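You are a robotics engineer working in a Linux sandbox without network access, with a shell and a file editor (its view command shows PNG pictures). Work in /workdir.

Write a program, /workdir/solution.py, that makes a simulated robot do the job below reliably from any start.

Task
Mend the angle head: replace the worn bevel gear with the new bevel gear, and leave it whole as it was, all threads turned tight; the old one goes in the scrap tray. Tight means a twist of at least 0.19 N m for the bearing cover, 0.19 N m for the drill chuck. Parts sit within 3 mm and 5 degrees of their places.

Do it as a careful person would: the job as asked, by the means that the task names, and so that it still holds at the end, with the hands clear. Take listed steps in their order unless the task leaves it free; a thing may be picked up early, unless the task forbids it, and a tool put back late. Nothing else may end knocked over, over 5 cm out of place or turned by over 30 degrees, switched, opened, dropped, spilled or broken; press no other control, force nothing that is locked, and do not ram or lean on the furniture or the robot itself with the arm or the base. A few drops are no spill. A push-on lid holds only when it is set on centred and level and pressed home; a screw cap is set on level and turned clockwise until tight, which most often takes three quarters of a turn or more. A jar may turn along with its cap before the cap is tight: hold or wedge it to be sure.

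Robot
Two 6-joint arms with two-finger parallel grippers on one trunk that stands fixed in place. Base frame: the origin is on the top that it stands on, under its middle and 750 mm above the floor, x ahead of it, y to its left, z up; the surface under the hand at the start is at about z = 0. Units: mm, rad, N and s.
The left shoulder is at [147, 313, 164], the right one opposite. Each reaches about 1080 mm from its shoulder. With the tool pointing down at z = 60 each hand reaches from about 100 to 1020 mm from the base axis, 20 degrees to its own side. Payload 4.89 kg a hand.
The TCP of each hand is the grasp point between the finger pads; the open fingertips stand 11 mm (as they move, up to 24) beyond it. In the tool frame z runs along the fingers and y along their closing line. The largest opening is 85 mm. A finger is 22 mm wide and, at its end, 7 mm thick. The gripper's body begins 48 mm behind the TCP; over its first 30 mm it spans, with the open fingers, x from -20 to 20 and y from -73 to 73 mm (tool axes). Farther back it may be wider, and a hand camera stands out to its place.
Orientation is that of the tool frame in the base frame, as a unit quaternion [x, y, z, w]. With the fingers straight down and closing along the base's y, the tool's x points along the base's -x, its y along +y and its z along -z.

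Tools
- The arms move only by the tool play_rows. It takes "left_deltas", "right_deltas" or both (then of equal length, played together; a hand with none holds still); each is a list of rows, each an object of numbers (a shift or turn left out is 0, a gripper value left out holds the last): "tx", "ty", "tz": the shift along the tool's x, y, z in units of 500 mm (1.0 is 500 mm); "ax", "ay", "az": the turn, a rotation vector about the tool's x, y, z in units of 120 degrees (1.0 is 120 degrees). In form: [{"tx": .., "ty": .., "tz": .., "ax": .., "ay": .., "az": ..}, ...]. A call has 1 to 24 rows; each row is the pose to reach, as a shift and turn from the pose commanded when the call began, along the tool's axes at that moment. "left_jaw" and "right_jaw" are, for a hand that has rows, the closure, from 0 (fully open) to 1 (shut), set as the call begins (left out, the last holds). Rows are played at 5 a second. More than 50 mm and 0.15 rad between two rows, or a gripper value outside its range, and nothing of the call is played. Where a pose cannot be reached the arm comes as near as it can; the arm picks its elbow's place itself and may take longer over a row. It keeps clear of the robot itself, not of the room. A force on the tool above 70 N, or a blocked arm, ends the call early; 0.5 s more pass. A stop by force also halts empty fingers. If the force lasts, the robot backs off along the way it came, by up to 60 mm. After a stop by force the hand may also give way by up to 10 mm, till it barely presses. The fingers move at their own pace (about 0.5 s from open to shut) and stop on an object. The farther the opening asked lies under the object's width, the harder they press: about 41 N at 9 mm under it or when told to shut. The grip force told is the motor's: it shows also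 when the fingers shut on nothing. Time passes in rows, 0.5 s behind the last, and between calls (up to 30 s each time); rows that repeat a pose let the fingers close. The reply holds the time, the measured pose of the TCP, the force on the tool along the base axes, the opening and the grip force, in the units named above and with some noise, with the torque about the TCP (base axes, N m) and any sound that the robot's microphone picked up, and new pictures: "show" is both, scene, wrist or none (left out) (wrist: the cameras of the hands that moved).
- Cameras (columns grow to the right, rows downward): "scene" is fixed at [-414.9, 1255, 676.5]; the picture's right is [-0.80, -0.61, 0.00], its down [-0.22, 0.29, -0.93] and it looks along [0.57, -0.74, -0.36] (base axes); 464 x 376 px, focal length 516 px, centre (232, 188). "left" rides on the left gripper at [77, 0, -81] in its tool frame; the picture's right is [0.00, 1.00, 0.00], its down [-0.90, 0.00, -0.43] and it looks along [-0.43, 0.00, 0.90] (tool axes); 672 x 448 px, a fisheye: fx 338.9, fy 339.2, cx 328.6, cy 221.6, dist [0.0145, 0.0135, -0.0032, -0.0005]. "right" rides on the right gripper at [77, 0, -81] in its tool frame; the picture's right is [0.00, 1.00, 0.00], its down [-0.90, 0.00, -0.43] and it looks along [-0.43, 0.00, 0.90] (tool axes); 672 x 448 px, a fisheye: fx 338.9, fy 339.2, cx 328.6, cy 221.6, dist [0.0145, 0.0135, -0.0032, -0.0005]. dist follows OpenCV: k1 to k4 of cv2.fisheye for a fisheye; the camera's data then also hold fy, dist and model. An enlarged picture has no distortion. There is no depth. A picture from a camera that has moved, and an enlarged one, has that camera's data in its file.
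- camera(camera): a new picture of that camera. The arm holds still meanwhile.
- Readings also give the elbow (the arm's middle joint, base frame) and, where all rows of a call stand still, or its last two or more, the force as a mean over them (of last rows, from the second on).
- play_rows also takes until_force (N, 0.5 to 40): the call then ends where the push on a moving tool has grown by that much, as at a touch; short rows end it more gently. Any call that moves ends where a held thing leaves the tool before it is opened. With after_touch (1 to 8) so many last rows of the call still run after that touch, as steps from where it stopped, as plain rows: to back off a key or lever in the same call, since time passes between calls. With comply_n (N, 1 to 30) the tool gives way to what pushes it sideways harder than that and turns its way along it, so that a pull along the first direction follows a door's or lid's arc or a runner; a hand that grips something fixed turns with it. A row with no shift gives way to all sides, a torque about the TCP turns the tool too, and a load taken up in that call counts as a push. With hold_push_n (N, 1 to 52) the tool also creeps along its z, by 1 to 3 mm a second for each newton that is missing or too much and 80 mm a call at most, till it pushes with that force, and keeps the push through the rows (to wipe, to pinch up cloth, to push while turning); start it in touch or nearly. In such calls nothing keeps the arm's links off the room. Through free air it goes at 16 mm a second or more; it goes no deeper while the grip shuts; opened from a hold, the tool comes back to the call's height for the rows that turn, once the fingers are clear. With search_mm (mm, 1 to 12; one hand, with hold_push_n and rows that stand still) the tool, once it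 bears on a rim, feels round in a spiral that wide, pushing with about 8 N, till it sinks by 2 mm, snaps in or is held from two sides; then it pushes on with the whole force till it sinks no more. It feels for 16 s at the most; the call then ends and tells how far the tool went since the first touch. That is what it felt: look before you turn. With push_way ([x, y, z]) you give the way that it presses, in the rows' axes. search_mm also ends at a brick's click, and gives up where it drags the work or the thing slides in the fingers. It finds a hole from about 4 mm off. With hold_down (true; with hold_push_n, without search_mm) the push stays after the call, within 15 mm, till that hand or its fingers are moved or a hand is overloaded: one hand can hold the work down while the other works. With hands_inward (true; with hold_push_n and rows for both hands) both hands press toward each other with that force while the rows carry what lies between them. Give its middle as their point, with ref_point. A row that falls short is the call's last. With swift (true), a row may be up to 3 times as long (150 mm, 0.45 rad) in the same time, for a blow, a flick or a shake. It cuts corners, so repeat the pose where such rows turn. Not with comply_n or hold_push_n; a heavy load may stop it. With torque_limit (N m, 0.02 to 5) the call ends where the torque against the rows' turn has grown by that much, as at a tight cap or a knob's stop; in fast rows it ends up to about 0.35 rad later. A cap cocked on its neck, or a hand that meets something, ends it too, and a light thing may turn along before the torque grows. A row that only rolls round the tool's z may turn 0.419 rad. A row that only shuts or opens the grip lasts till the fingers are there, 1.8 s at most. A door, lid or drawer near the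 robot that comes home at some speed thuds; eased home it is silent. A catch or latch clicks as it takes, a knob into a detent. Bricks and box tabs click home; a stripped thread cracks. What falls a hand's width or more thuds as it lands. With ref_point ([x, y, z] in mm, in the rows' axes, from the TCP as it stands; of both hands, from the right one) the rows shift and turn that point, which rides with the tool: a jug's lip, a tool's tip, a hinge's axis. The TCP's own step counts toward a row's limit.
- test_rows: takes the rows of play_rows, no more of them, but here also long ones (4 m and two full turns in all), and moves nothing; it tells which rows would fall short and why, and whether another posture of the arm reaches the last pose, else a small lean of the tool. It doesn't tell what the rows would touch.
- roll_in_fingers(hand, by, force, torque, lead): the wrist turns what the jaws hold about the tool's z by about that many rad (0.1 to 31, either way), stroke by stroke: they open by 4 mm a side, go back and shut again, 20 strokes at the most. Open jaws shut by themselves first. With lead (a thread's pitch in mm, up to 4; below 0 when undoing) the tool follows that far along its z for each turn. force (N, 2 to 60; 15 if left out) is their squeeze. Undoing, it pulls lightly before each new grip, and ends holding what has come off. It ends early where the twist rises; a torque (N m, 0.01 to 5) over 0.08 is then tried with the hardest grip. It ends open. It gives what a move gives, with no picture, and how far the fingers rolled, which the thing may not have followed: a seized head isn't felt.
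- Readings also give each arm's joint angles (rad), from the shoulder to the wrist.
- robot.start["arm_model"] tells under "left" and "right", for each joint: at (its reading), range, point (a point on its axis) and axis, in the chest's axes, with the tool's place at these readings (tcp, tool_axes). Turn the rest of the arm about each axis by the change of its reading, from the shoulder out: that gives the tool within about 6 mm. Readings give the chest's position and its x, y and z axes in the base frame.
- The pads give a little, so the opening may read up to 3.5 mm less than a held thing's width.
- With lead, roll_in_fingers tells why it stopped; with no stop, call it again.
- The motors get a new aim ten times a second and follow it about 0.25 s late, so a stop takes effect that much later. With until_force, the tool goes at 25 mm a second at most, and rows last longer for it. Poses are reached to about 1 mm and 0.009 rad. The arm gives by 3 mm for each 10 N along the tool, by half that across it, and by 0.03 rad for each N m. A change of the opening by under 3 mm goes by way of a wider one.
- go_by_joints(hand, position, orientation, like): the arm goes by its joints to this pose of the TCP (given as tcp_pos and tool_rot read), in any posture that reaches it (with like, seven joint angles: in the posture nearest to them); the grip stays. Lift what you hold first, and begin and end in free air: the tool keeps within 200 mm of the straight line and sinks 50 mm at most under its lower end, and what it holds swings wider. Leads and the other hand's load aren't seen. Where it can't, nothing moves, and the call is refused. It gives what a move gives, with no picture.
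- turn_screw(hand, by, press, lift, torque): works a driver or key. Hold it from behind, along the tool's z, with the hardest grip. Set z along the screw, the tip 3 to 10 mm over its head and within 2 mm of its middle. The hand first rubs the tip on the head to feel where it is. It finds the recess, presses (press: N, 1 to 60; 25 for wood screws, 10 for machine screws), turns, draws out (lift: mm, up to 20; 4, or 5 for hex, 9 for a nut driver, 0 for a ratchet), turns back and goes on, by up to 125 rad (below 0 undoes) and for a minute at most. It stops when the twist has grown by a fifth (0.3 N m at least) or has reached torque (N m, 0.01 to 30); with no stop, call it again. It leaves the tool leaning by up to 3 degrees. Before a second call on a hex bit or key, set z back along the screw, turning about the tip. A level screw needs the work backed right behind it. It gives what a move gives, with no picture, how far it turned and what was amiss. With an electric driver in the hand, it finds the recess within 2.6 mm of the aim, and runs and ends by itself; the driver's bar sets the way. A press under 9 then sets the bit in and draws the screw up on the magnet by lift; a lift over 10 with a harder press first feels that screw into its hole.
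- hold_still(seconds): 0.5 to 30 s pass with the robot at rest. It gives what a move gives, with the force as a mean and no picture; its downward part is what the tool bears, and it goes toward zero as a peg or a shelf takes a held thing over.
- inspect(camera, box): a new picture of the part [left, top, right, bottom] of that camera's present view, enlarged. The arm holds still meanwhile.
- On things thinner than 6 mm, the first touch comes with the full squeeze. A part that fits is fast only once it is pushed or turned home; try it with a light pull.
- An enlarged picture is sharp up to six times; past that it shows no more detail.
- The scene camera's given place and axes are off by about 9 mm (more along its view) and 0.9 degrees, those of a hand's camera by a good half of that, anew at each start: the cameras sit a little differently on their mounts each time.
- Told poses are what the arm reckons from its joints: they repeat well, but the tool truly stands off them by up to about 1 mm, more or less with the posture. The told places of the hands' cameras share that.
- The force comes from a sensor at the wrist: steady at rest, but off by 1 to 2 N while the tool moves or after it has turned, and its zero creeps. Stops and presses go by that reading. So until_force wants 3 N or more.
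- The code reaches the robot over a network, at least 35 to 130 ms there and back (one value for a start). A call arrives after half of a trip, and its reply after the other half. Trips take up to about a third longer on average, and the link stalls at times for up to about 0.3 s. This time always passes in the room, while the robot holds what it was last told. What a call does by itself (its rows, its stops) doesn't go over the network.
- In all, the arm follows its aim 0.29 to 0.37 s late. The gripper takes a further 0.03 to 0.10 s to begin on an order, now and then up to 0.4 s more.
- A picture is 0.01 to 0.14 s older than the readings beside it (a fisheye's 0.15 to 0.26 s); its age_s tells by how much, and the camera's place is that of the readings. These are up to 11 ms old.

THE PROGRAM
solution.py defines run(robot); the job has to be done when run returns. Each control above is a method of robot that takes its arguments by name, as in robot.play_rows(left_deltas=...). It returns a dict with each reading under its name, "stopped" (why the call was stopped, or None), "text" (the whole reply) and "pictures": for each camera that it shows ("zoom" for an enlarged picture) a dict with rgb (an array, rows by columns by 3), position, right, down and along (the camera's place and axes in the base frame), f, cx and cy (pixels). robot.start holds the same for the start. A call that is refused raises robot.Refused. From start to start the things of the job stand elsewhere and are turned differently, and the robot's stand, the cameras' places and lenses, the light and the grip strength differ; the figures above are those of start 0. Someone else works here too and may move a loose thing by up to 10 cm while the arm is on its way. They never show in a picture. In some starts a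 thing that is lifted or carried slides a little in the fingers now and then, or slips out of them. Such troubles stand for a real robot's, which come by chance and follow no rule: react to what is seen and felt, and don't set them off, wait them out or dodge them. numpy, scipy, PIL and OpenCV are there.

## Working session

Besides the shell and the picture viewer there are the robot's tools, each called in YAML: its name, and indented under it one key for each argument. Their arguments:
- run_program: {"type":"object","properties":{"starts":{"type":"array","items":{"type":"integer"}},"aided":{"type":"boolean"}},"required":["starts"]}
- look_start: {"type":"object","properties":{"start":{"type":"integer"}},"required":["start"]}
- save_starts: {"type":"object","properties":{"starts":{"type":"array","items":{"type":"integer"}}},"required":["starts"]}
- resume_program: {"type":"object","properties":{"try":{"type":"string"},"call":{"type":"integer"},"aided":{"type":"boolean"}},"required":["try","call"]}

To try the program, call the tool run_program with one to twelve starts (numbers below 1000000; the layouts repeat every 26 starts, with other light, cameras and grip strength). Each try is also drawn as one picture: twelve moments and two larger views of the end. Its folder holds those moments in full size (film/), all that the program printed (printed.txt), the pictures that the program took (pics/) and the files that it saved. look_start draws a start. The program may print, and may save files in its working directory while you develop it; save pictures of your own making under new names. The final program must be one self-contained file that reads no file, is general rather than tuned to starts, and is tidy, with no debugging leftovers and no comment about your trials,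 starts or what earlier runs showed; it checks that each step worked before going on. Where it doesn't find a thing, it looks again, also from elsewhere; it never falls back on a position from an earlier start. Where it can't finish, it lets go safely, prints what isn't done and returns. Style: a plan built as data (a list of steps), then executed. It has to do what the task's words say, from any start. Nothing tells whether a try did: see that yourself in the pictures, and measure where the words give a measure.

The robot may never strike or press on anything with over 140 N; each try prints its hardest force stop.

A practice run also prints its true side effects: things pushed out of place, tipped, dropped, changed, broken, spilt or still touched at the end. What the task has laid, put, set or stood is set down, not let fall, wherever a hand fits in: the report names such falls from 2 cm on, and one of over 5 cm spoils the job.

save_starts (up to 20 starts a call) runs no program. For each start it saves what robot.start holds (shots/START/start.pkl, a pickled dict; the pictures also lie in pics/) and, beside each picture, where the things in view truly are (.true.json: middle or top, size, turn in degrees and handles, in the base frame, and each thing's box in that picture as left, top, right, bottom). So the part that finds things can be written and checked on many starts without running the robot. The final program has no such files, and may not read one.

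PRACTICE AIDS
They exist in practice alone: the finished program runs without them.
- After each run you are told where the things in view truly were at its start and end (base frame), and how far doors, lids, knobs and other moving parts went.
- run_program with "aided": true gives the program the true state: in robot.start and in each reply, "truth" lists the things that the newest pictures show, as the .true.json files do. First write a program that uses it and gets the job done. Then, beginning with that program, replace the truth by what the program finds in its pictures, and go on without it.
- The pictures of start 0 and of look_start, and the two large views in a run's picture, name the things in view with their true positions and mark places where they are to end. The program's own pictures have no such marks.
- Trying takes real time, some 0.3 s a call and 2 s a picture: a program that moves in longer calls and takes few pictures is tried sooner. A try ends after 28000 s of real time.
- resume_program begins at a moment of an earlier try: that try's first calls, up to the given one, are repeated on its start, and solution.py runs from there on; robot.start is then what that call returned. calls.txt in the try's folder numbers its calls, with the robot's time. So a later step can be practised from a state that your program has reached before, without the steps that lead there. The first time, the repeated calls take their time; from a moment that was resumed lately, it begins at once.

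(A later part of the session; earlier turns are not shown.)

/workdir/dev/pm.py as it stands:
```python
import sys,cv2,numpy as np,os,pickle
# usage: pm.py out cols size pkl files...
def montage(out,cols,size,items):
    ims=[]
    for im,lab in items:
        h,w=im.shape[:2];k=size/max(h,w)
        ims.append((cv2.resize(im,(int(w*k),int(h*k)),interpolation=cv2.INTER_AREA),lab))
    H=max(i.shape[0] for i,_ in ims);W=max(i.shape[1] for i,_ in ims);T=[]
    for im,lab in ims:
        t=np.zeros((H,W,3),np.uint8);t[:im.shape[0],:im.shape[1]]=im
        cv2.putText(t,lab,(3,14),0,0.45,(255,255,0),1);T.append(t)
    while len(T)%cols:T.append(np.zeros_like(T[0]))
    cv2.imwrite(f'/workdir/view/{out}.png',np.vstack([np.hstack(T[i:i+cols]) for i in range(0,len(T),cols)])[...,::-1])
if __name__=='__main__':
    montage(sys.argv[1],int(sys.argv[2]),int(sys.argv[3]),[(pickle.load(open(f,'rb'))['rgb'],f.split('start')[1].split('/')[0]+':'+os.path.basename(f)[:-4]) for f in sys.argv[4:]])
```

```bash
cd /workdir; cat src/60_job.py
```

```text
# ---------------------------------------------------------------------------- the job

OVERVIEWS = [stance((310, y, z), math.pi, -0.44) for y, z in ((170, 380), (40, 390), (290, 350))]
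LOOKOUTS = [stance((140, 200, 330), math.pi, -0.3), stance((380, 150, 380), 0, 0.1)]
LOOKING_OPENING = 60
HOVER = 64                       # height of empty fingertips, to pass over loose parts
SEEN, SURE = 0.6, 0.8            # scores from which a fit is believed, and no better one sought


@dataclass
class Hold:
    part: Part
    width: float
    opening: float               # of the fingers before and after
    pose: np.ndarray             # of the part in the tool's frame
    start: np.ndarray            # of the hand where it picks the part up
    goal: np.ndarray             # of the part where it is to go

    @property
    def end(self):
        """The pose of the hand that puts the part at its goal."""
        return self.goal @ inverse(self.pose)


class Job:
    def __init__(self, robot):
        self.arm, self.bench = Arm(robot), Bench()
        self.hold = None
        self.failed = []             # poses of the hand at which a part couldn't be taken
        self.wide_views, self.far_view = [], None

    # ---- getting about

    def load(self):
        return carry(self.hold.pose, self.hold.part.shape.skin) if self.hold else np.zeros((0, 3))

    def heights(self):
        return self.bench.heights(self.hold and self.hold.part)

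    def above(self, hand):
        """The pose over this one from which the hand can move off sideways. Should a part drop
        out of the fingers onto the bench, they pass over it."""
        beneath = min(150, self.heights()[away(hand[:3, 3]) < 35].max())
        tips = carry(hand, hand_skin(40))[:, 2].min()
        rise = max(HOVER, beneath + 10) - tips
        if self.hold:
            rise = max(self.hold.part.shape.height + 4 - tips,
                       beneath + 20 - carry(hand, self.load())[:, 2].min())
        return eased(shift(z=max(0, rise)) @ hand)

    def rise(self):
        self.arm.move(self.above(self.arm.aim), stride=15)

    def travel(self, goal, opening=None):
        """Go to a pose in free air; a load goes by the lowest way."""
        arm, obstacles = self.arm, Obstacles(self.heights())
        widest = max(arm.opening, opening or 0)
        routes = filter(len, (obstacles.route(arm.aim, goal, detour, widest, self.load())
                              for detour in (0, 35, -35, 70, -70, 120, -120)))
        for route in sorted(routes, key=effort) if self.hold else routes:
            if arm.allows(route):
                arm.move(*route, stride=30 if self.hold else 45, opening=opening)
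                arm.trust_readings(0.4)
                return
        raise Setback("there is no clear way for the hand")

    # ---- looking

    def look_round(self, overview=OVERVIEWS[0]):
        """From above, bring the places of the tray and of the loose parts up to date."""
        if gap(self.arm.aim, overview) > 5:
            self.travel(overview, LOOKING_OPENING)
        view, bench = self.arm.look(), self.bench
        bench.find_tray(view)
        bench.follow_moves(view)
        return view

    def measure(self, part, guess, far=False):
        """Look closely at where a part is thought to be. Gives its pose and the fit's score."""
        bench, middle = self.bench, carry(guess, part.shape.middle)
        view = self.arm.zoom(middle, 65, part)
        views = [view] if far or self.far_view is None else [self.far_view, view]
        self.far_view = view if far else None
        pose, score = guess, 0.0
        if gap(middle[:2], bench.axis) < 35:
            top = min(part.seat + part.shape.height, SPINDLE_TOP)
            if part is not CHUCK:
                view.hide(carry(shift(*bench.axis), Shape.rings([6, 6], [top, SPINDLE_TOP], 12)[0]))
            starts = [shift(*bench.axis, z) for z in np.arange(part.seat, SPINDLE_TOP, 4.5)]
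            pose, score = best_fit(part.shape, [view], starts, np.diag([1, 1, 3, 0.02, 0.02, 0]))
            score *= gap(pose[:2, 3], bench.axis) < 3.5
            pose = shift(*bench.axis, pose[2, 3])
        if score < 0.7:
            loose, loose_score = locate(part, views, guess, bench.floor(middle))
            if loose_score > score and bench.has_room_for(part, loose):
                return loose, loose_score
        return pose, score

    def confirm(self, part):
        """From near by, see whether a part is where it is thought to be, and how exactly."""
        pose, score = self.measure(part, self.bench.poses[part])
        if score >= SEEN:
            self.bench.poses[part] = pose
        return score >= SEEN

    def guesses(self, part):
        """Poses near which the part may be, from one viewpoint after the other."""
        bench, known = self.bench, self.bench.poses.get(part)
        for overview in OVERVIEWS + LOOKOUTS:
            spots = bench.sightings(self.look_round(overview), part)[:4]
            if known is not None and gap(known[:2, 3], bench.axis) < 60:
                yield shift(*bench.axis, part.seat + part.thread)
            elif known is not None:
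                spots.insert(1, known[:2, 3])
            for spot in spots + bench.tray_spots(part)[:1]:
                yield leaning(part.shape, spot, 0, 0, bench.floor(spot))

    def find(self, part):
        """Find a part wherever it is, looking from several places if need be."""
        best, best_score = None, 0.0
        for guess in self.guesses(part):
            pose, score = self.measure(part, guess, far=True)
            if score > best_score:
                best, best_score = (pose, self.far_view), score
            if score >= (SEEN if gap(pose[:2, 3], self.bench.axis) < 1 else SURE):
                break
        if best_score < SEEN:
            raise Setback(f"the {part.name} isn't to be found")
        self.bench.poses[part], self.far_view = best

    # ---- picking and placing

    def choose_hold(self, part, choices):
        """A hold that works both where the part is and at a goal; the choices are lists of
        goals, the most wanted first. Failing that, one that gets the part out into the open."""
        bench, pose = self.bench, self.bench.poses[part]
        obstacles = Obstacles(bench.heights(part), self.failed)

        def holds(grip, poses, opening):
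            on_axis = gap(poses[0][:2, 3], bench.axis) < 10
            return obstacles.holds(grip, poses, opening, 8 + on_axis * (SPINDLE_TOP - poses[0][2, 3]))

        ways = [(grip, grip.width + slack) for grip in part.grips for slack in (18, 9)]
        at_start = [holds(grip, [pose], opening) for grip, opening in ways]
        for goals in filter(len, choices if any(at_start) else ()):
            for (grip, opening), here in zip(ways, at_start):
                if here and (grip is part.grips[0] or gap(goals[0][:2, 3], bench.axis) > 10):
                    there = holds(grip, goals, opening)
                    slants = here.keys() & there.keys()
                    if slants:
                        slant = min(slants, key=lambda s: here[s][0] + there[s][0])
                        in_tool = inverse(grip.hand(slant))
                        return Hold(part, grip.width, opening, in_tool, here[slant][1],
                                    there[slant][1] @ in_tool)
        foot = [*carry(pose, part.shape.middle)[:2], carry(pose, part.shape.skin)[:, 2].min()]
        moves = [shift(*spot) @ inverse(shift(*foot)) for spot in bench.free_spots(part, 130, 4)]
        for hand, width, opening in obstacles.pinches(part.shape, pose):
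            for move in moves:
                if obstacles.headroom((shift(z=8) @ move @ hand)[None], opening)[0] > 0:
                    return Hold(part, width, opening, inverse(hand) @ pose, hand, move @ pose)
        raise Setback(f"the hand can't get a useful hold of the {part.name}")

    def approach(self, part, choices):
        """Go over the part and plan the hold again on a close look, till the plan stands. If a close
        look has failed here before and the part was found here again, the look from afar will do."""
        hold = self.choose_hold(part, choices())
        again = any(gap(hand[:3, 3], hold.start[:3, 3]) < 20 for hand in self.failed)
        self.failed.append(hold.start)
        for _ in range(3):
            self.travel(self.above(hold.start), hold.opening)
            if not self.confirm(part) and not again:
                raise Setback(f"the {part.name} is no longer where it was")
            planned, hold = self.failed.pop(), self.choose_hold(part, choices())
            self.failed.append(hold.start)
            if gap(planned, hold.start) < 10 and gap(planned[:3, :3], hold.start[:3, :3]) < 0.45:
                break
        self.travel(self.above(hold.start), hold.opening)
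        return hold

    def pick_up(self, part, choices):
        """Take the part so that it can be brought to one of the goals that choices() gives."""
        arm, bench = self.arm, self.bench
        hold = self.approach(part, choices)
        if arm.move(hold.start, stride=4.5, until_force=8):
            raise Setback(f"the fingers met something on their way to the {part.name}")
        arm.jaws(hold.width - 12)
        if abs(arm.opening - hold.width) > 4.5:
            arm.jaws(hold.opening)
            raise Setback(f"the fingers didn't close on the {part.name}")
        self.hold = hold
        lift = SPINDLE_TOP + 6 - bench.poses[part][2, 3] if bench.on_spindle(part) else 8
        if arm.feel(lift, force=14):
            self.let_go()
            raise Setback(f"the {part.name} doesn't come free")
        self.failed.pop()
        self.rise()
        self.check_hold()

    def check_hold(self):
        arm = self.arm
        if not arm.grips:
            arm.call("hold_still", seconds=0.5)
        if not arm.grips or arm.opening < 4:
            name = self.hold.part.name
            self.let_go()
            raise Setback(f"the {name} slipped out of the fingers")

    def see_in_hand(self):
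        """See how the part now sits in the fingers, for it may have slid or swung."""
        arm, hold, shape = self.arm, self.hold, self.hold.part.shape
        expected = arm.pose @ hold.pose
        view = arm.zoom(carry(expected, shape.middle), 48, hold.part)
        starts = [shift(z=-slide) @ expected @ about(shape.middle, turn(y=angle))
                  for angle in (0, -0.2, 0.2) for slide in (0, 3, 6, 10)]
        pose, score = best_fit(shape, [view], starts, np.diag([3, 1, 3, 0.005, 0.1, 0]))
        if score >= SEEN:
            hold.pose = inverse(arm.pose) @ pose
        return score >= SEEN

    def bring(self):
        """Carry the part over its goal. Tells whether it could be seen in the fingers there."""
        self.travel(self.above(self.hold.end))
        self.check_hold()
        return self.see_in_hand()

    def let_go(self):
        hold, self.hold = self.hold, None
        self.bench.poses[hold.part] = squared(hold.part, self.arm.pose @ hold.pose)
        self.arm.jaws(hold.opening, rows=2)

    def set_down(self):
        """Lower the part till it bears on something, let go and rise."""
        lowest = carry(self.arm.pose, self.load())[:, 2].min()
        if not self.arm.feel(-max(lowest - 14, 1), force=5):
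            self.arm.feel(-26, force=4)
        self.let_go()
        self.rise()

    def put_down(self):
        """Set the part at its goal on the bench or in the tray, and see how it lies there."""
        part = self.hold.part
        self.bring()
        self.arm.move(self.above(self.hold.end), stride=15)
        self.set_down()
        if not self.confirm(part):
            self.find(part)

    def slide_on(self):
        """Bring the part over the spindle, slide it down to its goal, let go and look."""
        arm, hold = self.arm, self.hold

        def excess():
            return (arm.pose @ hold.pose)[2, 3] - hold.goal[2, 3]

        if not self.bring():
            raise Setback(f"the {hold.part.name} sits badly in the fingers")
        arm.line_up(shift(z=SPINDLE_TOP + 6 - hold.goal[2, 3]) @ hold.end)
        arm.feel(-excess() - 3, force=8)
        if excess() > 2.5:
            arm.play([arm.aim] * 3, hold_push_n=8, search_mm=4, push_way=(-arm.aim[2, :3]).tolist())
            arm.feel(-max(excess(), 0) - 3, force=8)
        self.check_hold()
        if excess() > 4:
            raise Setback(f"the {hold.part.name} doesn't go down the spindle")
        self.let_go()
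        self.rise()
        if not self.confirm(hold.part):
            self.find(hold.part)

    def standing_places(self, part):
        """Goals on the bare bench: standing up if it can be done, else a step on the way there."""
        bench, now = self.bench, lean(self.bench.poses[part])
        yield [shift(*spot) for spot in bench.free_spots(part, 68, 5)]
        spots = bench.free_spots(part, 130, 4)
        yield [shift(*spot) for spot in spots]

        def lying(angle):
            return [leaning(part.shape, spot, angle, heading)
                    for spot in spots for heading in headings_for(angle, 12)]

        steps = [*np.arange(0.2, min(part.rights, now), 0.2), *(a for a in part.rests[1:] if a < now - 0.5)]
        yield from map(lying, steps)
        obstacles = Obstacles(bench.heights(part))
        grip = part.grips[now > 2]
        onward = obstacles.holds(grip, lying(steps[-1] if steps else 0), grip.width + 18).keys()
        turned = lying(min(part.rests, key=lambda angle: abs(angle - now)))
        promise = [len(onward & obstacles.holds(grip, [pose], grip.width + 18).keys()) for pose in turned]
        yield from ([turned[i]] for i in np.argsort(promise)[::-1][:8])

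    def stands_free(self, part):
        pose = self.bench.poses[part]
        return lean(pose) < 0.1 and pose[2, 3] < 2.5

    def stand_up(self, part):
        for _ in range(5):
            if self.stands_free(part):
                return
            self.pick_up(part, lambda: self.standing_places(part))
            self.put_down()
        raise Setback(f"the {part.name} won't stand on the bench")

    # ---- turning the threads

    def reach_for_thread(self, part):
        """Go over a part on the spindle. Gives the hand's pose in the part's frame and the
        headings between which the hand can swing round the spindle."""
        bench, grip = self.bench, part.grips[0]
        obstacles, seat = Obstacles(bench.heights(part)), shift(*bench.axis, part.seat)
        x, y = bench.axis - SHOULDER[:2]
        headings = math.atan2(y, x) - 0.15 + np.arange(-math.tau, 0, 0.05)
        options = []
        for slant in range(0, 37, 6):
            hands = np.array([seat @ turn(z=heading) @ grip.hand(slant) for heading in headings])
            clear = obstacles.headroom(hands, grip.width + 12)[0] > 1
            run = headings[largest(clear & Posture.of(shift(z=part.thread + 4) @ hands).possible)][:72]
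            options.append((len(run) * (1 - slant / 60 if slant else 3), grip.hand(slant), list(run)))
        _, hand, run = max(options, key=lambda option: option[0])
        if len(run) > 10:
            self.travel(self.above(seat @ turn(z=np.mean(run)) @ hand), grip.width + 16)
        for _ in range(2):
            while len(run) > 10 and not self.arm.allows([seat @ turn(z=h) @ hand for h in run[len(run) // 2:]]):
                run = run[:-3]
            run.reverse()
        if len(run) <= 10:
            raise Setback(f"the hand has no room to turn the {part.name}")
        return hand, run[1], run[-2]

    def turning(self, part):
        hand, first, last = self.reach_for_thread(part)
        turning = Turning(self.arm, part, self.bench.axis, self.bench.poses[part][2, 3], hand, first, last)
        if self.arm.move(turning.stance((first + last) / 2), stride=4.5, until_force=8):
            raise Setback(f"the fingers met something on their way to the {part.name}")
        return turning

    # ---- the steps of the plan

    def make_room(self):
        """fold the left arm away"""
        fold_left_arm(self.arm)
        self.arm.move(shift(z=max(0, 400 - self.arm.aim[2, 3])) @ self.arm.aim)

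    def survey(self):
        """look the bench over"""
        bench, self.wide_views = self.bench, []
        for overview in OVERVIEWS[1:]:
            self.travel(overview, 85)
            self.wide_views.append(self.arm.look(balance=not self.wide_views))
            bench.find_tray(self.wide_views[-1])
        axis = bench.guess_axis(self.wide_views)
        bench.poses = {CHUCK: shift(*axis, CHUCK.seat)}
        bench.chart(self.wide_views, axis)

    def find_spindle(self):
        """measure where the spindle stands"""
        arm, bench = self.arm, self.bench
        chuck, views = bench.poses[CHUCK], []
        over = self.above(stance((*bench.axis, SPINDLE_TOP), -1.6, 0))
        for pose in [OVERVIEWS[-1]] + [over @ turn(z=roll) for roll in (-2.4, -1.0, 0.4)]:
            self.travel(pose, LOOKING_OPENING)
            views.append(arm.zoom(carry(chuck, (0, 0, 10)), 62, CHUCK))
        mount, chuck, score = calibrate(views, chuck)
        if score < 0.55:
            self.survey()
            raise Setback("the head's outline doesn't fit its pictures")
        arm.mount = mount
        bench.poses = {part: shift(*chuck[:2, 3], part.seat) for part in (WORN_GEAR, BEARING, COVER, CHUCK)}
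        for view in self.wide_views:
            view.pose = view.told @ mount
        bench.chart(self.wide_views, chuck[:2, 3].copy())

    def have_ready(self, part):
        """find the {}"""
        self.find(part)

    def take_off(self, part):
        """take the {} off and stand it aside"""
        if part.pitch and self.bench.on_spindle(part):
            self.turning(part).undo()
            self.bench.poses[part] = shift(*self.bench.axis, part.seat + part.thread)
            self.rise()
        self.find(part)
        self.stand_up(part)

    def scrap(self, part):
        """have the {} in the scrap tray"""
        bench = self.bench

        def in_tray():
            rest = min(part.rests, key=lambda angle: abs(angle - lean(bench.poses[part])))
            yield [leaning(part.shape, spot, rest, heading, 4) for spot in bench.tray_spots(part)
                   for heading in headings_for(rest, 8)]
            yield from self.standing_places(part)

        if not any(bench.find_tray(self.look_round(overview)) for overview in OVERVIEWS):
            raise Setback("the scrap tray isn't to be seen")
        self.find(part)
        for _ in range(4):
            if bench.in_tray(part):
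                return
            self.pick_up(part, in_tray)
            self.put_down()
            self.look_round()
        raise Setback(f"the {part.name} isn't in the tray")

    def put_on(self, part):
        """put the {} on the spindle"""
        bench, height = self.bench, part.seat + part.thread

        def places():
            if lean(bench.poses[part]) < 0.3:
                yield [shift(*bench.axis, height)]
            yield from self.standing_places(part)

        self.find(part)
        for _ in range(5):
            if bench.seated(part, height):
                return
            self.pick_up(part, places)
            if gap(self.hold.goal[:2, 3], bench.axis) < 10:
                self.slide_on()
            else:
                self.put_down()
        raise Setback(f"the {part.name} doesn't sit in its place")

    def screw_tight(self, part):
        """screw the {} tight"""
        if not self.bench.on_spindle(part):
            self.put_on(part)
        turning = self.turning(part)
        twist = turning.do_up()
        self.rise()
        ran_down = turning.height < part.seat + 1.5
        if not (self.confirm(part) and self.bench.seated(part, part.seat) or ran_down):
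            self.take_off(part)
            raise Setback(f"the {part.name} jammed before it was down")
        print(f"The {part.name} is tight at {twist:.2f} N m.")

    def withdraw(self):
        """take the hand clear"""
        self.travel(OVERVIEWS[0], LOOKING_OPENING)

    # ---- after a setback

    def recover(self):
        """Get the hand empty and clear: what it still holds is set down, not dropped."""
        arm, bench, hold = self.arm, self.bench, self.hold
        self.far_view = None
        if hold and not arm.grips:
            self.let_go()
        elif hold:
            try:
                arm.feel(self.above(arm.aim)[2, 3] - arm.aim[2, 3], force=14)
                self.rise()
                for spot in bench.free_spots(hold.part, 90, 1):
                    middle = carry(arm.aim @ hold.pose, hold.part.shape.middle)
                    self.travel(self.above(shift(*spot) @ shift(*-middle) @ arm.aim))
            finally:
                self.set_down() if arm.grips else self.let_go()
        else:
            arm.jaws(max(arm.opening, min(arm.opening + 9, LOOKING_OPENING)))
        arm.trust_readings(0.5)
        self.rise()
```

```bash
cd /workdir; cat dev/build.sh dev/harness.py dev/x_drop.py dev/ed.py dev/off.py
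```

```text
#!/bin/bash
# build.sh [extra files]: solution + harness + extras;  build.sh clean: the solution alone
cd /workdir
if [ "$1" = clean ]; then cat src/*.py > solution.py; else cat src/*.py dev/harness.py "$@" > solution.py; fi
python3 -m py_compile solution.py && wc -l solution.py; rm -rf __pycache__


# ======== development harness (not part of the solution)
import builtins, pickle, time, traceback
np.set_printoptions(precision=1, suppress=True, linewidth=250)
_log = open('log.txt', 'a'); _calls = open('moves.txt', 'a'); _S = {'n': 0, 'c': 0, 'job': None, 'truth': {}}
def log(*a):
    t = _S['job'].arm.readings.get('t') if _S['job'] else 0
    for f in (_log, _calls): builtins.print('%s c%d' % (t, _S['c']), *a, file=f, flush=True)
def print(*a): builtins.print(*[str(x)[:110] for x in a]); log('PRINT', *a)
def _h(T): return '%s hd%.2f tl%.2f' % (T[:3, 3], math.atan2(T[1, 0], T[0, 0]), math.pi - lean(T))
def _p(part, T): return '%s ln%.0f hd%.0f' % (carry(T, part.shape.middle), math.degrees(lean(T)), math.degrees(math.atan2(T[1, 2], T[0, 2])))
def _t(part):
    t = _S['truth'].get(part.name)
    return 'TRUE %s ln%s' % (t['centre'], t['tilt']) if t else ''
_call = Arm.call
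def call(self, name, **k):
    r = _call(self, name, **k); _S['c'] += 1
    for t in r.get('truth') or []: _S['truth'][t['name']] = t
    L = self.readings
    ex = [l for l in r['text'].split('\n') if not l.startswith(('left_', 'right_', 'chest', 't:', 'right joints allow', 'stopped', 'stops so'))]
    if name == 'play_rows':
        builtins.print(L['t'], 'c%d' % _S['c'], len(k['right_deltas']), _h(self.pose), 'F', L['right_force'], 'T', L['right_ft_torque'], 'w', L['right_width'], L['right_grip_force'], (r['stopped'] or '')[:90], *ex, file=_calls, flush=True)
        if ex: log('NOTE', *ex)
    if name == 'test_rows' and 'fall short' in r['text']: log('TEST', r['text'][:200])
    return r
Arm.call = call
_view = Arm.view
def view(self, picture):
    v = _view(self, picture); _S['n'] += 1; v.n = _S['n']; _S['view'] = v
    d = dict(picture); d['rgb'] = cv2.imencode('.png', d['rgb'][..., ::-1])[1]
    d.update(tool=self.pose, opening=self.opening, mount=self.mount, grey=self.grey, truth=dict(_S['truth']))
    pickle.dump(d, open('v%03d.pkl' % v.n, 'wb')); return v
Arm.view = view
def _draw(v, part, pose, tag):
    im = v.lens['rgb'].copy()
    if pose is not None:
        for u in v.project(carry(pose, part.shape.outline(carry(inverse(pose), v.pose[:3, 3]))[0])): cv2.circle(im, (int(round(u[0])), int(round(u[1]))), 2, (0, 255, 0), -1)
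    cv2.imwrite('o%03d_%s.jpg' % (v.n, tag), im[..., ::-1])
def _wrap(owner, name, after):
    f = owner[name] if isinstance(owner, dict) else getattr(owner, name)
    @functools.wraps(f)
    def g(*a, **k):
        t = time.process_time(); r = f(*a, **k); _S['dt'] = time.process_time() - t; after(r, *a, **k); return r
    owner.__setitem__(name, g) if isinstance(owner, dict) else setattr(owner, name, g)
_wrap(globals(), 'best_fit', lambda r, *a, **k: _S.update(fit=r, how='fit'))
_wrap(globals(), 'locate', lambda r, *a, **k: _S.update(fit=r, how='loc'))
def _m(r, job, part, guess, far=False, **k):
    log('measure v%d' % _S['n'], part.name, 'far' * far, _S['how'], '%.2f' % r[1], _p(part, r[0]), _t(part), '%.1fs' % _S['dt']); _draw(_S['view'], part, r[0], part.name[-4:])
_wrap(Job, 'measure', _m)
_bring = Job.see_in_hand
def bring(job):
    h = job.hold; was = h.pose; n = _S['n']
    try: return _bring(job)
    finally:
        if _S['n'] > n:
            e = inverse(job.arm.pose @ was) @ _S['fit'][0]
            log('inhand v%d' % _S['n'], h.part.name, '%.2f' % _S['fit'][1], e[:3, 3], np.degrees(rotvec(e)), _p(h.part, _S['fit'][0]), _t(h.part)); _draw(_S['view'], h.part, _S['fit'][0], 'hand')
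Job.see_in_hand = bring
_wrap(Job, 'choose_hold', lambda h, job, part, c: log('hold', h.width, h.opening, _h(h.start), '->', _p(part, h.goal), _h(h.goal @ inverse(h.pose)), '%.1fs' % _S['dt']))
_wrap(globals(), 'calibrate', lambda r, v, c: log('calib', r[0][:3, 3], np.degrees(rotvec(r[0])), 'axis', r[1][:3, 3], 'guess', c[:2, 3], '%.2f' % r[2], _t(CHUCK)))
_wrap(Turning, 'centre', lambda r, s, a, b: builtins.print('    axis', s.axis, file=_calls))
_wrap(Turning, 'undo', lambda r, s: log('undone', s.axis, 'h %.1f range %.2f %.2f rate %.2f' % (s.height, s.first, s.last, s.rate), _t(s.part)))
_wrap(Turning, 'do_up', lambda r, s: log('tight %.2f' % r, s.axis, 'h %.1f' % s.height, _t(s.part)))
def _map(job, name):
    H = job.bench.heights(); cv2.imwrite(name, cv2.applyColorMap(np.uint8(255 * np.sqrt(np.clip(H / 330, 0, 1))), cv2.COLORMAP_TURBO))
_attempt = attempt
def attempt(job, step):
    _S['job'] = job; log('STEP', describe(step)); k = PLAN.index(step)
    b = job.bench
    pickle.dump(dict(call=_S['c'], aim=job.arm.aim, mount=job.arm.mount, grey=job.arm.grey, camera=job.arm.camera, lens=dict(job.arm.lens), bench={a: (x.astype(np.float16) if a in ('robot', 'fixed') else x) for a, x in vars(b).items() if a != 'poses'}, poses={p.name: x for p, x in b.poses.items()}), open('state%02d_c%d.pkl' % (k, _S['c']), 'wb'))
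    try: r = _attempt(job, step)
    except Exception: log(traceback.format_exc()); raise
    if k == 3 or not r: _map(job, 'map%d.png' % k)
    return r

def print(*a): log('PRINT', *a); ('one' in a[0][:9]) and builtins.print(' '.join(a)[:70])
_D = {'rng': None, 'armed': False}
_att2 = attempt
def attempt(job, step):
    if _D['rng'] is None: _D['rng'] = np.random.default_rng(int(job.arm.lens['rgb'].sum()))
    _D['armed'] = _D['rng'].random() < 0.6
    return _att2(job, step)
_move = Arm.move
def move(self, *goals, stride=40, **o):
    h = _S['job'] and _S['job'].hold
    if h and stride == 30 and _D['armed'] and len(goals) > 4:
        _D['armed'] = False
        w = np.array([p[2, 3] for p in goals]); k = _D['rng'].choice(len(goals), p=w / w.sum())
        _move(self, *goals[:k + 1], stride=30)
        at = carry(self.pose @ h.pose, (0, 0, 0))
        try: self.play((list(goals[k + 1::2]) + [goals[-1]] * 3)[:2], h.width + 8); self.jaws(h.width - 12)
        finally: log('DROP', h.part.name, 'from', at, 'axis', _S['job'].bench.axis)
        raise Setback('dropped by the test')
    return _move(self, *goals, stride=stride, **o)
Arm.move = move
def sub(f,a,b):
    f='/workdir/src/'+[x for x in __import__('os').listdir('/workdir/src') if x.startswith(str(f))][0] if isinstance(f,int) else f
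    s=open(f).read();assert s.count(a)==1,(f,s.count(a),a[:70]);open(f,'w').write(s.replace(a,b))
def block(f,a,z,b):
    """replace from a up to (not including) z"""
    f='/workdir/src/'+[x for x in __import__('os').listdir('/workdir/src') if x.startswith(str(f))][0] if isinstance(f,int) else f
    s=open(f).read();assert s.count(a)==1,(f,s.count(a),a[:70]);i=s.index(a);j=s.index(z,i+len(a)) if z else len(s);open(f,'w').write(s[:i]+b+s[j:])
import glob,pickle,sys,os,time
sys.path.insert(0,'/workdir/dev')
for f in sorted(glob.glob('/workdir/src/[1-8]*.py')):exec(compile(open(f).read(),f,'exec'))
from pm import montage
np.set_printoptions(precision=2,suppress=True,linewidth=200)
def draw(v,shape,pose,im=None,col=(0,255,0)):
    im=v.lens['rgb'].copy() if im is None else im
    pts,_=shape.outline(carry(inverse(pose),v.pose[:3,3]))
    for u in v.project(carry(pose,pts)):cv2.circle(im,(int(round(u[0])),int(round(u[1]))),2,col,-1)
    c,_=cv2.findContours((v.clear<.5).astype(np.uint8),cv2.RETR_LIST,cv2.CHAIN_APPROX_SIMPLE);cv2.drawContours(im,c,-1,(255,0,255),1)
    return im
def lv(f,mount=None):
    d=pickle.load(open(f,'rb'));d['rgb']=np.ascontiguousarray(cv2.imdecode(d['rgb'],1)[...,::-1])
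    v=View(d,d['mount'] if mount is None else mount,d['grey'])
    for box in finger_boxes(d['opening'])+[PALM]:v.hide(carry(d['tool'],list(itertools.product(*np.add(box,(-.7,.7))))))
    return v
PARTS={p.name:p for p in(CHUCK,COVER,BEARING,WORN_GEAR,NEW_GEAR)}
def lstate(f):
    S=pickle.load(open(glob.glob(f)[0],'rb'));b=Bench();vars(b).update(S['bench']);b.fixed=b.fixed.astype(float);b.robot=b.robot.astype(float);b.poses={PARTS[k]:v for k,v in S['poses'].items()};return S,b
def mapim(b,v=None):
    H=b.heights();im=cv2.applyColorMap(np.uint8(255*np.sqrt(np.clip(H/330,0,1))),cv2.COLORMAP_TURBO)[...,::-1].copy()
    if v is not None:
        r=v.sample(v.lens['rgb'],layer(0));im=np.where((H>0)[...,None],im//3+r//3*2,r)
    return im
def why(ob,pose,opening,load=np.zeros((0,3))):
    P=Posture.of(pose[None]);sk=np.r_[hand_skin(round(opening)),load];pts=np.r_[carry(pose,sk),P.skin()[0]];c=cell_of(pts);o='poss %s st %.0f roll %.2f'%(P.possible[0],P.stretch[0],P.roll[0])
    for plan in(ob.tight,ob.loose):
        h=pts[:,2]-plan[c];i=h.argmin();o+=' | %.1f at %s %s'%(h[i],pts[i].round(),sk[i].round() if i<len(sk) else 'arm%d'%((i-len(sk))//18))
    return o
```

```bash
cd /workdir; cat dev/fake.py dev/thold.py dev/drops.py dev/last.py; cat dev/tlay.py
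```

```text
"""planner test with a kinematic stand-in: fake.py droprate seeds [layouts]"""
import sys; sys.path.insert(0,'/workdir/dev')
import off
from off import *
import collections
STATES={}
for f in sorted(glob.glob('/workdir/runs/01[456]_*/state03_*.pkl')):STATES[int(f.split('start')[1].split('/')[0])%26]=f
def gear_of(f):
    import re
    l=[l for l in open(os.path.dirname(f)+'/log.txt') if 'new bevel gear far' in l][0]
    return eval(re.search(r'TRUE (\[.*?\])',l)[1])
class FArm(Arm):
    def __init__(s,job,S):s.job=job;s.aim=S['aim'];s.w=60.;s.held=None;s.n=0;s.rowcount=0;s.camera=S['camera'];s.mount=S['mount'];s.lens=S['lens']
    pose=property(lambda s:s.aim);opening=property(lambda s:s.w)
    def allows(s,poses):
        for p in poses:
            pts=carry(p,hand_skin(round(s.w)));d=np.linalg.norm(pts[:,:2]-LEFT_BASE,axis=1)
            if (d[pts[:,2]<230]<83).any():return False
        return True
    def trust_readings(s,x):pass
    grips=property(lambda s:bool(s.held))
    def play(s,poses,opening=None,**o):
        j=s.job;W=j.world;s.n+=1;s.rowcount+=len(poses)
        assert len(poses)<=24
        if opening is not None:
            if s.held and opening>s.w:
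                j.settle(s.held[0]);s.held=None
            if not s.held:
                was=s.w;s.w=opening
                p=j.want
                if p and opening<was and hasattr(j,'last') and gap(j.last.start,s.aim)<1:s.held=p,inverse(s.aim)@W[p];s.w=j.last.width
        for p in poses:
            assert gap(p[:3,3],s.aim[:3,3])<50.01
            if not Posture.of(p).stretch<816 or abs(Posture.of(p).roll)>3.1:raise Setback('FAKE fell short')
            if s.held:
                part,rel=s.held;T=p@rel;c=carry(T,part.shape.middle)
                floor=part.seat+part.thread if gap(T[:2,3],j.bench.axis)<3 else j.bench.floor(c)
                low=carry(T,part.shape.skin)[:,2].min()
                if low<floor-.3 and p[2,3]<s.aim[2,3]:
                    s.aim=shift(z=floor-low)@p;W[part]=s.aim@rel
                    if 'until_force' not in o:j.events.append('CRASH '+part.name)
                    return True
                W[part]=T
                if gap(p[:3,3],s.aim[:3,3])>1 and j.rng.random()<j.drop*gap(p[:3,3],s.aim[:3,3])/300 and j.drops<2:
                    j.drops+=1;j.fall(part);s.held=None;s.w-=12;s.aim=p;raise Setback('slip')
            s.aim=p
            pts=carry(p,hand_skin(round(s.w)))
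            if s.held:pts=np.r_[pts,carry(W[s.held[0]],s.held[0].shape.skin)]
            for q,T in W.items():
                if q is not j.want and not(s.held and q is s.held[0]) and gap(T[:2,3],j.bench.axis)>3:
                    l=carry(inverse(T),pts)
                    if ((np.hypot(l[:,0],l[:,1])<q.shape.radius*.8)&(l[:,2]>0)&(l[:,2]<q.shape.height*.8)).any():j.events.append('HIT '+q.name)
            if (pts[:,2]<-.5).any():j.events.append('HIT table')
        return False
class FT:
    def __init__(s,j,part,t):s.j,s.part,s.t=j,part,t;s.height=0
    def undo(s):s.j.world[s.part]=shift(*s.j.bench.axis,s.part.seat+s.part.thread);s.j.notes.append('%s stroke %.1f tilt %.1f'%(s.part.name[-5:],s.t.stroke,math.pi-lean(s.t.hand)))
    def do_up(s):s.j.world[s.part]=shift(*s.j.bench.axis,s.part.seat);return .3
class FJob(Job):
    def __init__(s,lay,seed,drop):
        S,b=lstate(STATES[lay]);A=off.Arm;off.Arm=lambda r:FArm(s,S);Job.__init__(s,None);off.Arm=A
        b.robot=Bench().robot;b.chart([lv(os.path.dirname(STATES[lay])+'/v%03d.pkl'%i,S['mount']) for i in (2,3)],b.axis);s.bench=b
        s.rng=np.random.default_rng(seed*100+lay);s.drop=drop;s.drops=0;s.events=[];s.notes=[];s.want=None
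        s.world=dict(b.poses);s.world[NEW_GEAR]=shift(*gear_of(STATES[lay])[:2]);b.find_tray=lambda v:True
    def settle(s,part):
        T=squared(part,s.world[part]);c=carry(T,part.shape.middle)
        if gap(T[:2,3],s.bench.axis)<3:return
        a=0 if lean(T)<part.rights+.01 else min(part.rests[1:],key=lambda a:abs(a-lean(T)))
        s.world[part]=leaning(part.shape,c,a,heading_of(T),s.bench.floor(c))
    def fall(s,part):
        b=s.bench;T=s.world[part]
        if gap(T[:2,3],b.axis)<3 and T[2,3]<100:s.world[part]=shift(*b.axis,part.seat+part.thread);return
        H=b.heights(part)
        ok=lambda P,c:(H[footprint(carry(P,part.shape.skin))]<=b.floor(c)).all()
        for k in range(999):
            c=T[:2,3]+s.rng.normal(0,15+k,2);a=s.rng.choice(part.rests);hd=s.rng.uniform(0,7);P=leaning(part.shape,c,a,hd,b.floor(c))
            if ok(P,c):break
        w=hd+math.pi/2*s.rng.choice((-1,1))+s.rng.normal(0,.3);w=np.array([math.cos(w),math.sin(w)]);w*=-1 if w[1]>.3 else 1
        for k in range(int(s.rng.uniform(0,120)*(math.sin(a)+.2))):
            c2=c+2*w;Q=leaning(part.shape,c2,a,hd,b.floor(c2))
            if not(H[footprint(carry(Q,part.shape.skin))]<=8).all():break
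            c=c2
            if ok(Q,c2):P=Q
        c=carry(P,part.shape.middle)[:2]
        s.world[part]=P;s.notes.append('FELL %s %s ln%.1f hd%.1f fl%d'%(part.name,c.round(),a,heading_of(P),b.floor(c)))
    def look_round(s,overview=OVERVIEWS[0]):
        if gap(s.arm.aim,overview)>5:s.travel(overview,LOOKING_OPENING)
    def measure(s,part,guess,far=False):
        if gap(guess[:2,3],s.world[part][:2,3])>70:return guess,0
        return squared(part,s.world[part]),1
    def find(s,part):s.look_round();s.bench.poses[part]=squared(part,s.world[part]);s.want=part
    def choose_hold(s,part,ch):
        s.last=h=Job.choose_hold(s,part,ch);s.want=part
        if all(h.width!=g.width for g in part.grips):s.notes.append('pinch')
        return h
    def see_in_hand(s):return True
    def turning(s,part):s.want=part;return FT(s,part,Job.turning(s,part))
    def let_go(s):
        Job.let_go(s)
        if VERB:print('   let go',s.want.name,carry(s.world[s.want],s.want.shape.middle),'ln%.1f hd%.1f'%(lean(s.world[s.want]),heading_of(s.world[s.want])),'tilt %.2f'%(math.pi-lean(s.arm.aim)))
VERB=os.environ.get('V')
def one(lay,seed,drop):
    j=FJob(lay,seed,drop);t=time.time()
    off.print=lambda *a:(j.notes.append(' '.join(a).split(': ')[-1][:60]) if 'Setback' in a[0] and not a[0].endswith('slip') else None,VERB and print(*a))
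    ok=True
    for k,step in enumerate(PLAN):
        if k>=3 and not attempt(j,step):ok=False;break
    return ok,'L%d s%d %s calls %d %.0fs %s %s'%(lay,seed,'ok' if ok else 'FAIL '+describe(step),j.arm.n,time.time()-t,dict(collections.Counter(j.events)) or '','; '.join('%s%s'%(n,' x%d'%c if c>1 else '') for n,c in collections.Counter(j.notes).items() if drop==0 or 'stroke' not in n)),j
if __name__=='__main__':
    drop=float(sys.argv[1]);n=good=0
    for seed in eval(sys.argv[2]):
        for lay in (eval(sys.argv[3]) if len(sys.argv)>3 else sorted(STATES)):
            ok,txt,j=one(lay,seed,drop);n+=1;good+=ok
            if not(ok and os.environ.get('Q') and not j.events):print(txt,flush=True)
    print(good,'of',n)
"""can a fallen part be taken? thold.py n"""
import os; os.environ['OPENBLAS_NUM_THREADS']='1'
import sys; sys.path.insert(0,'/workdir/dev')
from fake import *
import multiprocessing as mp
cv2.setNumThreads(1)
def case(i):
    j=FJob(i%26,i,0);b=j.bench;order=[CHUCK,COVER,BEARING,WORN_GEAR];part=order[i//26%4];b.poses[NEW_GEAR]=j.world[NEW_GEAR]
    for p in order[:order.index(part)]:b.poses[p]=j.world[p]=shift(*b.free_spots(p,68,1)[0])
    j.world[part]=shift(*b.axis,120)@shift(y=-j.rng.uniform(10,70));j.fall(part);b.poses[part]=squared(part,j.world[part]);return j,part
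def go(i):
    j,part=case(i);b=j.bench;t=time.time()
    try:h=j.choose_hold(part,j.standing_places(part));return part.name,j.notes[-1][:5],time.time()-t,None,None
    except Setback:
        H=b.heights(part);im=cv2.applyColorMap(np.uint8(255*np.sqrt(np.clip(H/330,0,1))),cv2.COLORMAP_TURBO)[...,::-1].copy();im[b.heights()>H]=255
        r,c=cell_of(b.poses[part][:3,3]);im=np.pad(im,((40,40),(40,40),(0,0)))[r:r+80,c:c+80]
        return part.name,'NONE',time.time()-t,cv2.resize(im,None,fx=3,fy=3,interpolation=0),'%d %s'%(i,j.notes[0].split(' ',2)[2][:28])
if __name__=='__main__':
    R=mp.Pool(2).map(go,range(int(sys.argv[1])));print(sorted(collections.Counter(r[:2] for r in R).items()),max(r[2] for r in R))
    montage('a',7,240,[r[3:] for r in R if r[4]][:28])
import sys,re,glob,collections
for d in sorted(glob.glob('runs/%s_*'%sys.argv[1])):
    L=open(d+'/log.txt').read().split('\n');print('==',d)
    for i,l in enumerate(L):
        if ' DROP ' in l or 'slipped' in l or 'left the tool' in l:
            j=next((k for k in range(i,len(L)) if ' STEP ' in L[k]),len(L));t=next((x.split('TRUE')[1][:-5] for x in L[i:j] if 'measure' in x and 'TRUE' in x),'?')
            sb=collections.Counter(x.split(': ',1)[1][:48] for x in L[i+1:j] if 'PRINT Setb' in x and 'by the test' not in x)
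            print(' ',re.sub('axis.*|PRINT Setback in','',l)[:90],'->',t,'%.0fs'%(float(L[min(j,len(L)-2)].split()[0])-float(l.split()[0])),dict(sb) or '')
import sys; sys.path.insert(0,'/workdir/dev')
from off import *
it=[]
for s in sys.argv[2:]:
    d='runs/%s_start%s'%(sys.argv[1],s)
    o=sorted(glob.glob(d+'/o*.jpg'));it+=[(cv2.imread(o[-1])[...,::-1],str(s))]
    vs=[f for f in sorted(glob.glob(d+'/v*.pkl'))[-9:] if 'dist' in pickle.load(open(f,'rb'))]
    it+=[(lv(vs[-1]).lens['rgb'][:400,150:600],'')]
montage('a',6,310,it)
"""locate on the SHOT views: tlay.py part-substring [threshold]"""
import sys,re,os; sys.path.insert(0,'/workdir/dev')
os.environ['OPENBLAS_NUM_THREADS']='1'
from off import *
import multiprocessing as mp
cv2.setNumThreads(1)
def shots(sel):
    out=[]
    for d in sorted(glob.glob('/workdir/runs/020*')):
        for l in open(d+'/log.txt'):
            m=re.search(r'SHOT (\d+) (\w+) (.*)',l)
            if m and re.search(sel,m[3]):out.append((f'{d}/v{int(m[1]):03d}.pkl',m[2],m[3]))
    seen=set()
    for d in sorted(glob.glob('/workdir/runs/01[68]*'))+sorted(glob.glob('/workdir/runs/0[2-9][1-9]*')):
        for l in open(d+'/log.txt') if os.path.exists(d+'/log.txt') else []:
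            m=re.search(r'measure v(\d+) (\D+?) (far )?\s*(True )?loc (\d\.\d\d) .*?\[([^\[]*)\] .*TRUE (\[.*\]) ln(\d+)',l)
            if not m or int(m[8])<10 or not re.search(sel,m[2]):continue
            c=np.array(m[6].split(),float);t=np.array(eval(m[7]));key=(d,m[2].strip(),m[3],*(t//8))
            if gap(c,t)<30 and key not in seen:seen.add(key);out.append((f'{d}/v{int(m[1]):03d}.pkl','far' if m[3] else 'near',m[2].strip()))
    return out
def load(f,name):
    v=lv(f);p=PARTS[name];t=v.lens['truth'][name];c=np.array(t['centre'])
    prepare(v,p,gap(c,v.pose[:3,3]));return v,p,t,c
def prepare(v,p,d):
    if hasattr(v,'single_out'):v.single_out(p.shape,d)
    elif 'gear' in p.name:v.fill_teeth(p.shape.colour,d)
def one(a):
    f,tag,name=a;v,p,t,c=load(f,name);b=lstate(os.path.dirname(f)+'/state04*')[1]
    g=c+np.random.default_rng(int(f[-7:-4])).normal(0,7,3)
    t0=time.process_time();T,s=locate(p,[v],leaning(p.shape,g,0,0,b.floor(c)),b.floor(c))
    tl=t['tilt'] if p is not BEARING else min(t['tilt'],180-t['tilt'])
    return f,tag,name,T,s,carry(T,p.shape.middle)-c,math.degrees(lean(T))-tl,time.process_time()-t0
if __name__=='__main__':
    R=mp.Pool(2).map(one,shots(sys.argv[1]));thr=float(sys.argv[2]) if len(sys.argv)>2 else .65;it=[]
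    for name in PARTS:
        for tag in('far','near'):
            r=[x for x in R if x[2]==name and x[1]==tag]
            if r:print(name,tag,len(r),'score',np.percentile([x[4] for x in r],[0,10,50]),'err',np.percentile([np.linalg.norm(x[5]) for x in r],[50,90,100]),'wrong',sum(np.linalg.norm(x[5])>5 or abs(x[6])>12 for x in r),'%.1fs'%np.mean([x[7] for x in r]))
    for f,tag,name,T,s,e,dl,dt in R:
        if s<thr or np.linalg.norm(e)>5 or abs(dl)>12:
            lab='%s %s %s %.2f e%.0f l%.0f'%(f.split('start')[1][:3],f[-7:-4],tag,s,np.linalg.norm(e),dl)
            if len(it)<32:
                v,p,t,c=load(f,name);u=v.project(c).astype(int);h=int(45*v.lens['f']/gap(c,v.pose[:3,3]));cr=lambda im:np.pad(im,((h,h),(h,h),(0,0)))[max(u[1],0):u[1]+2*h,max(u[0],0):u[0]+2*h]
                it+=[(cr(draw(v,p.shape,T)),lab),(cr(np.uint8(255*np.dstack([v.shares[p.shape.colour]]*3))),'')]
    if it:montage('a',8,230,it)
```

```bash
cd /workdir; time Q=1 python3 dev/fake.py 0 "[0]"; dev/build.sh clean
```

```text
26 of 26
1589 solution.py
real	2m4.295s
user	2m4.236s
sys	0m0.297s
```

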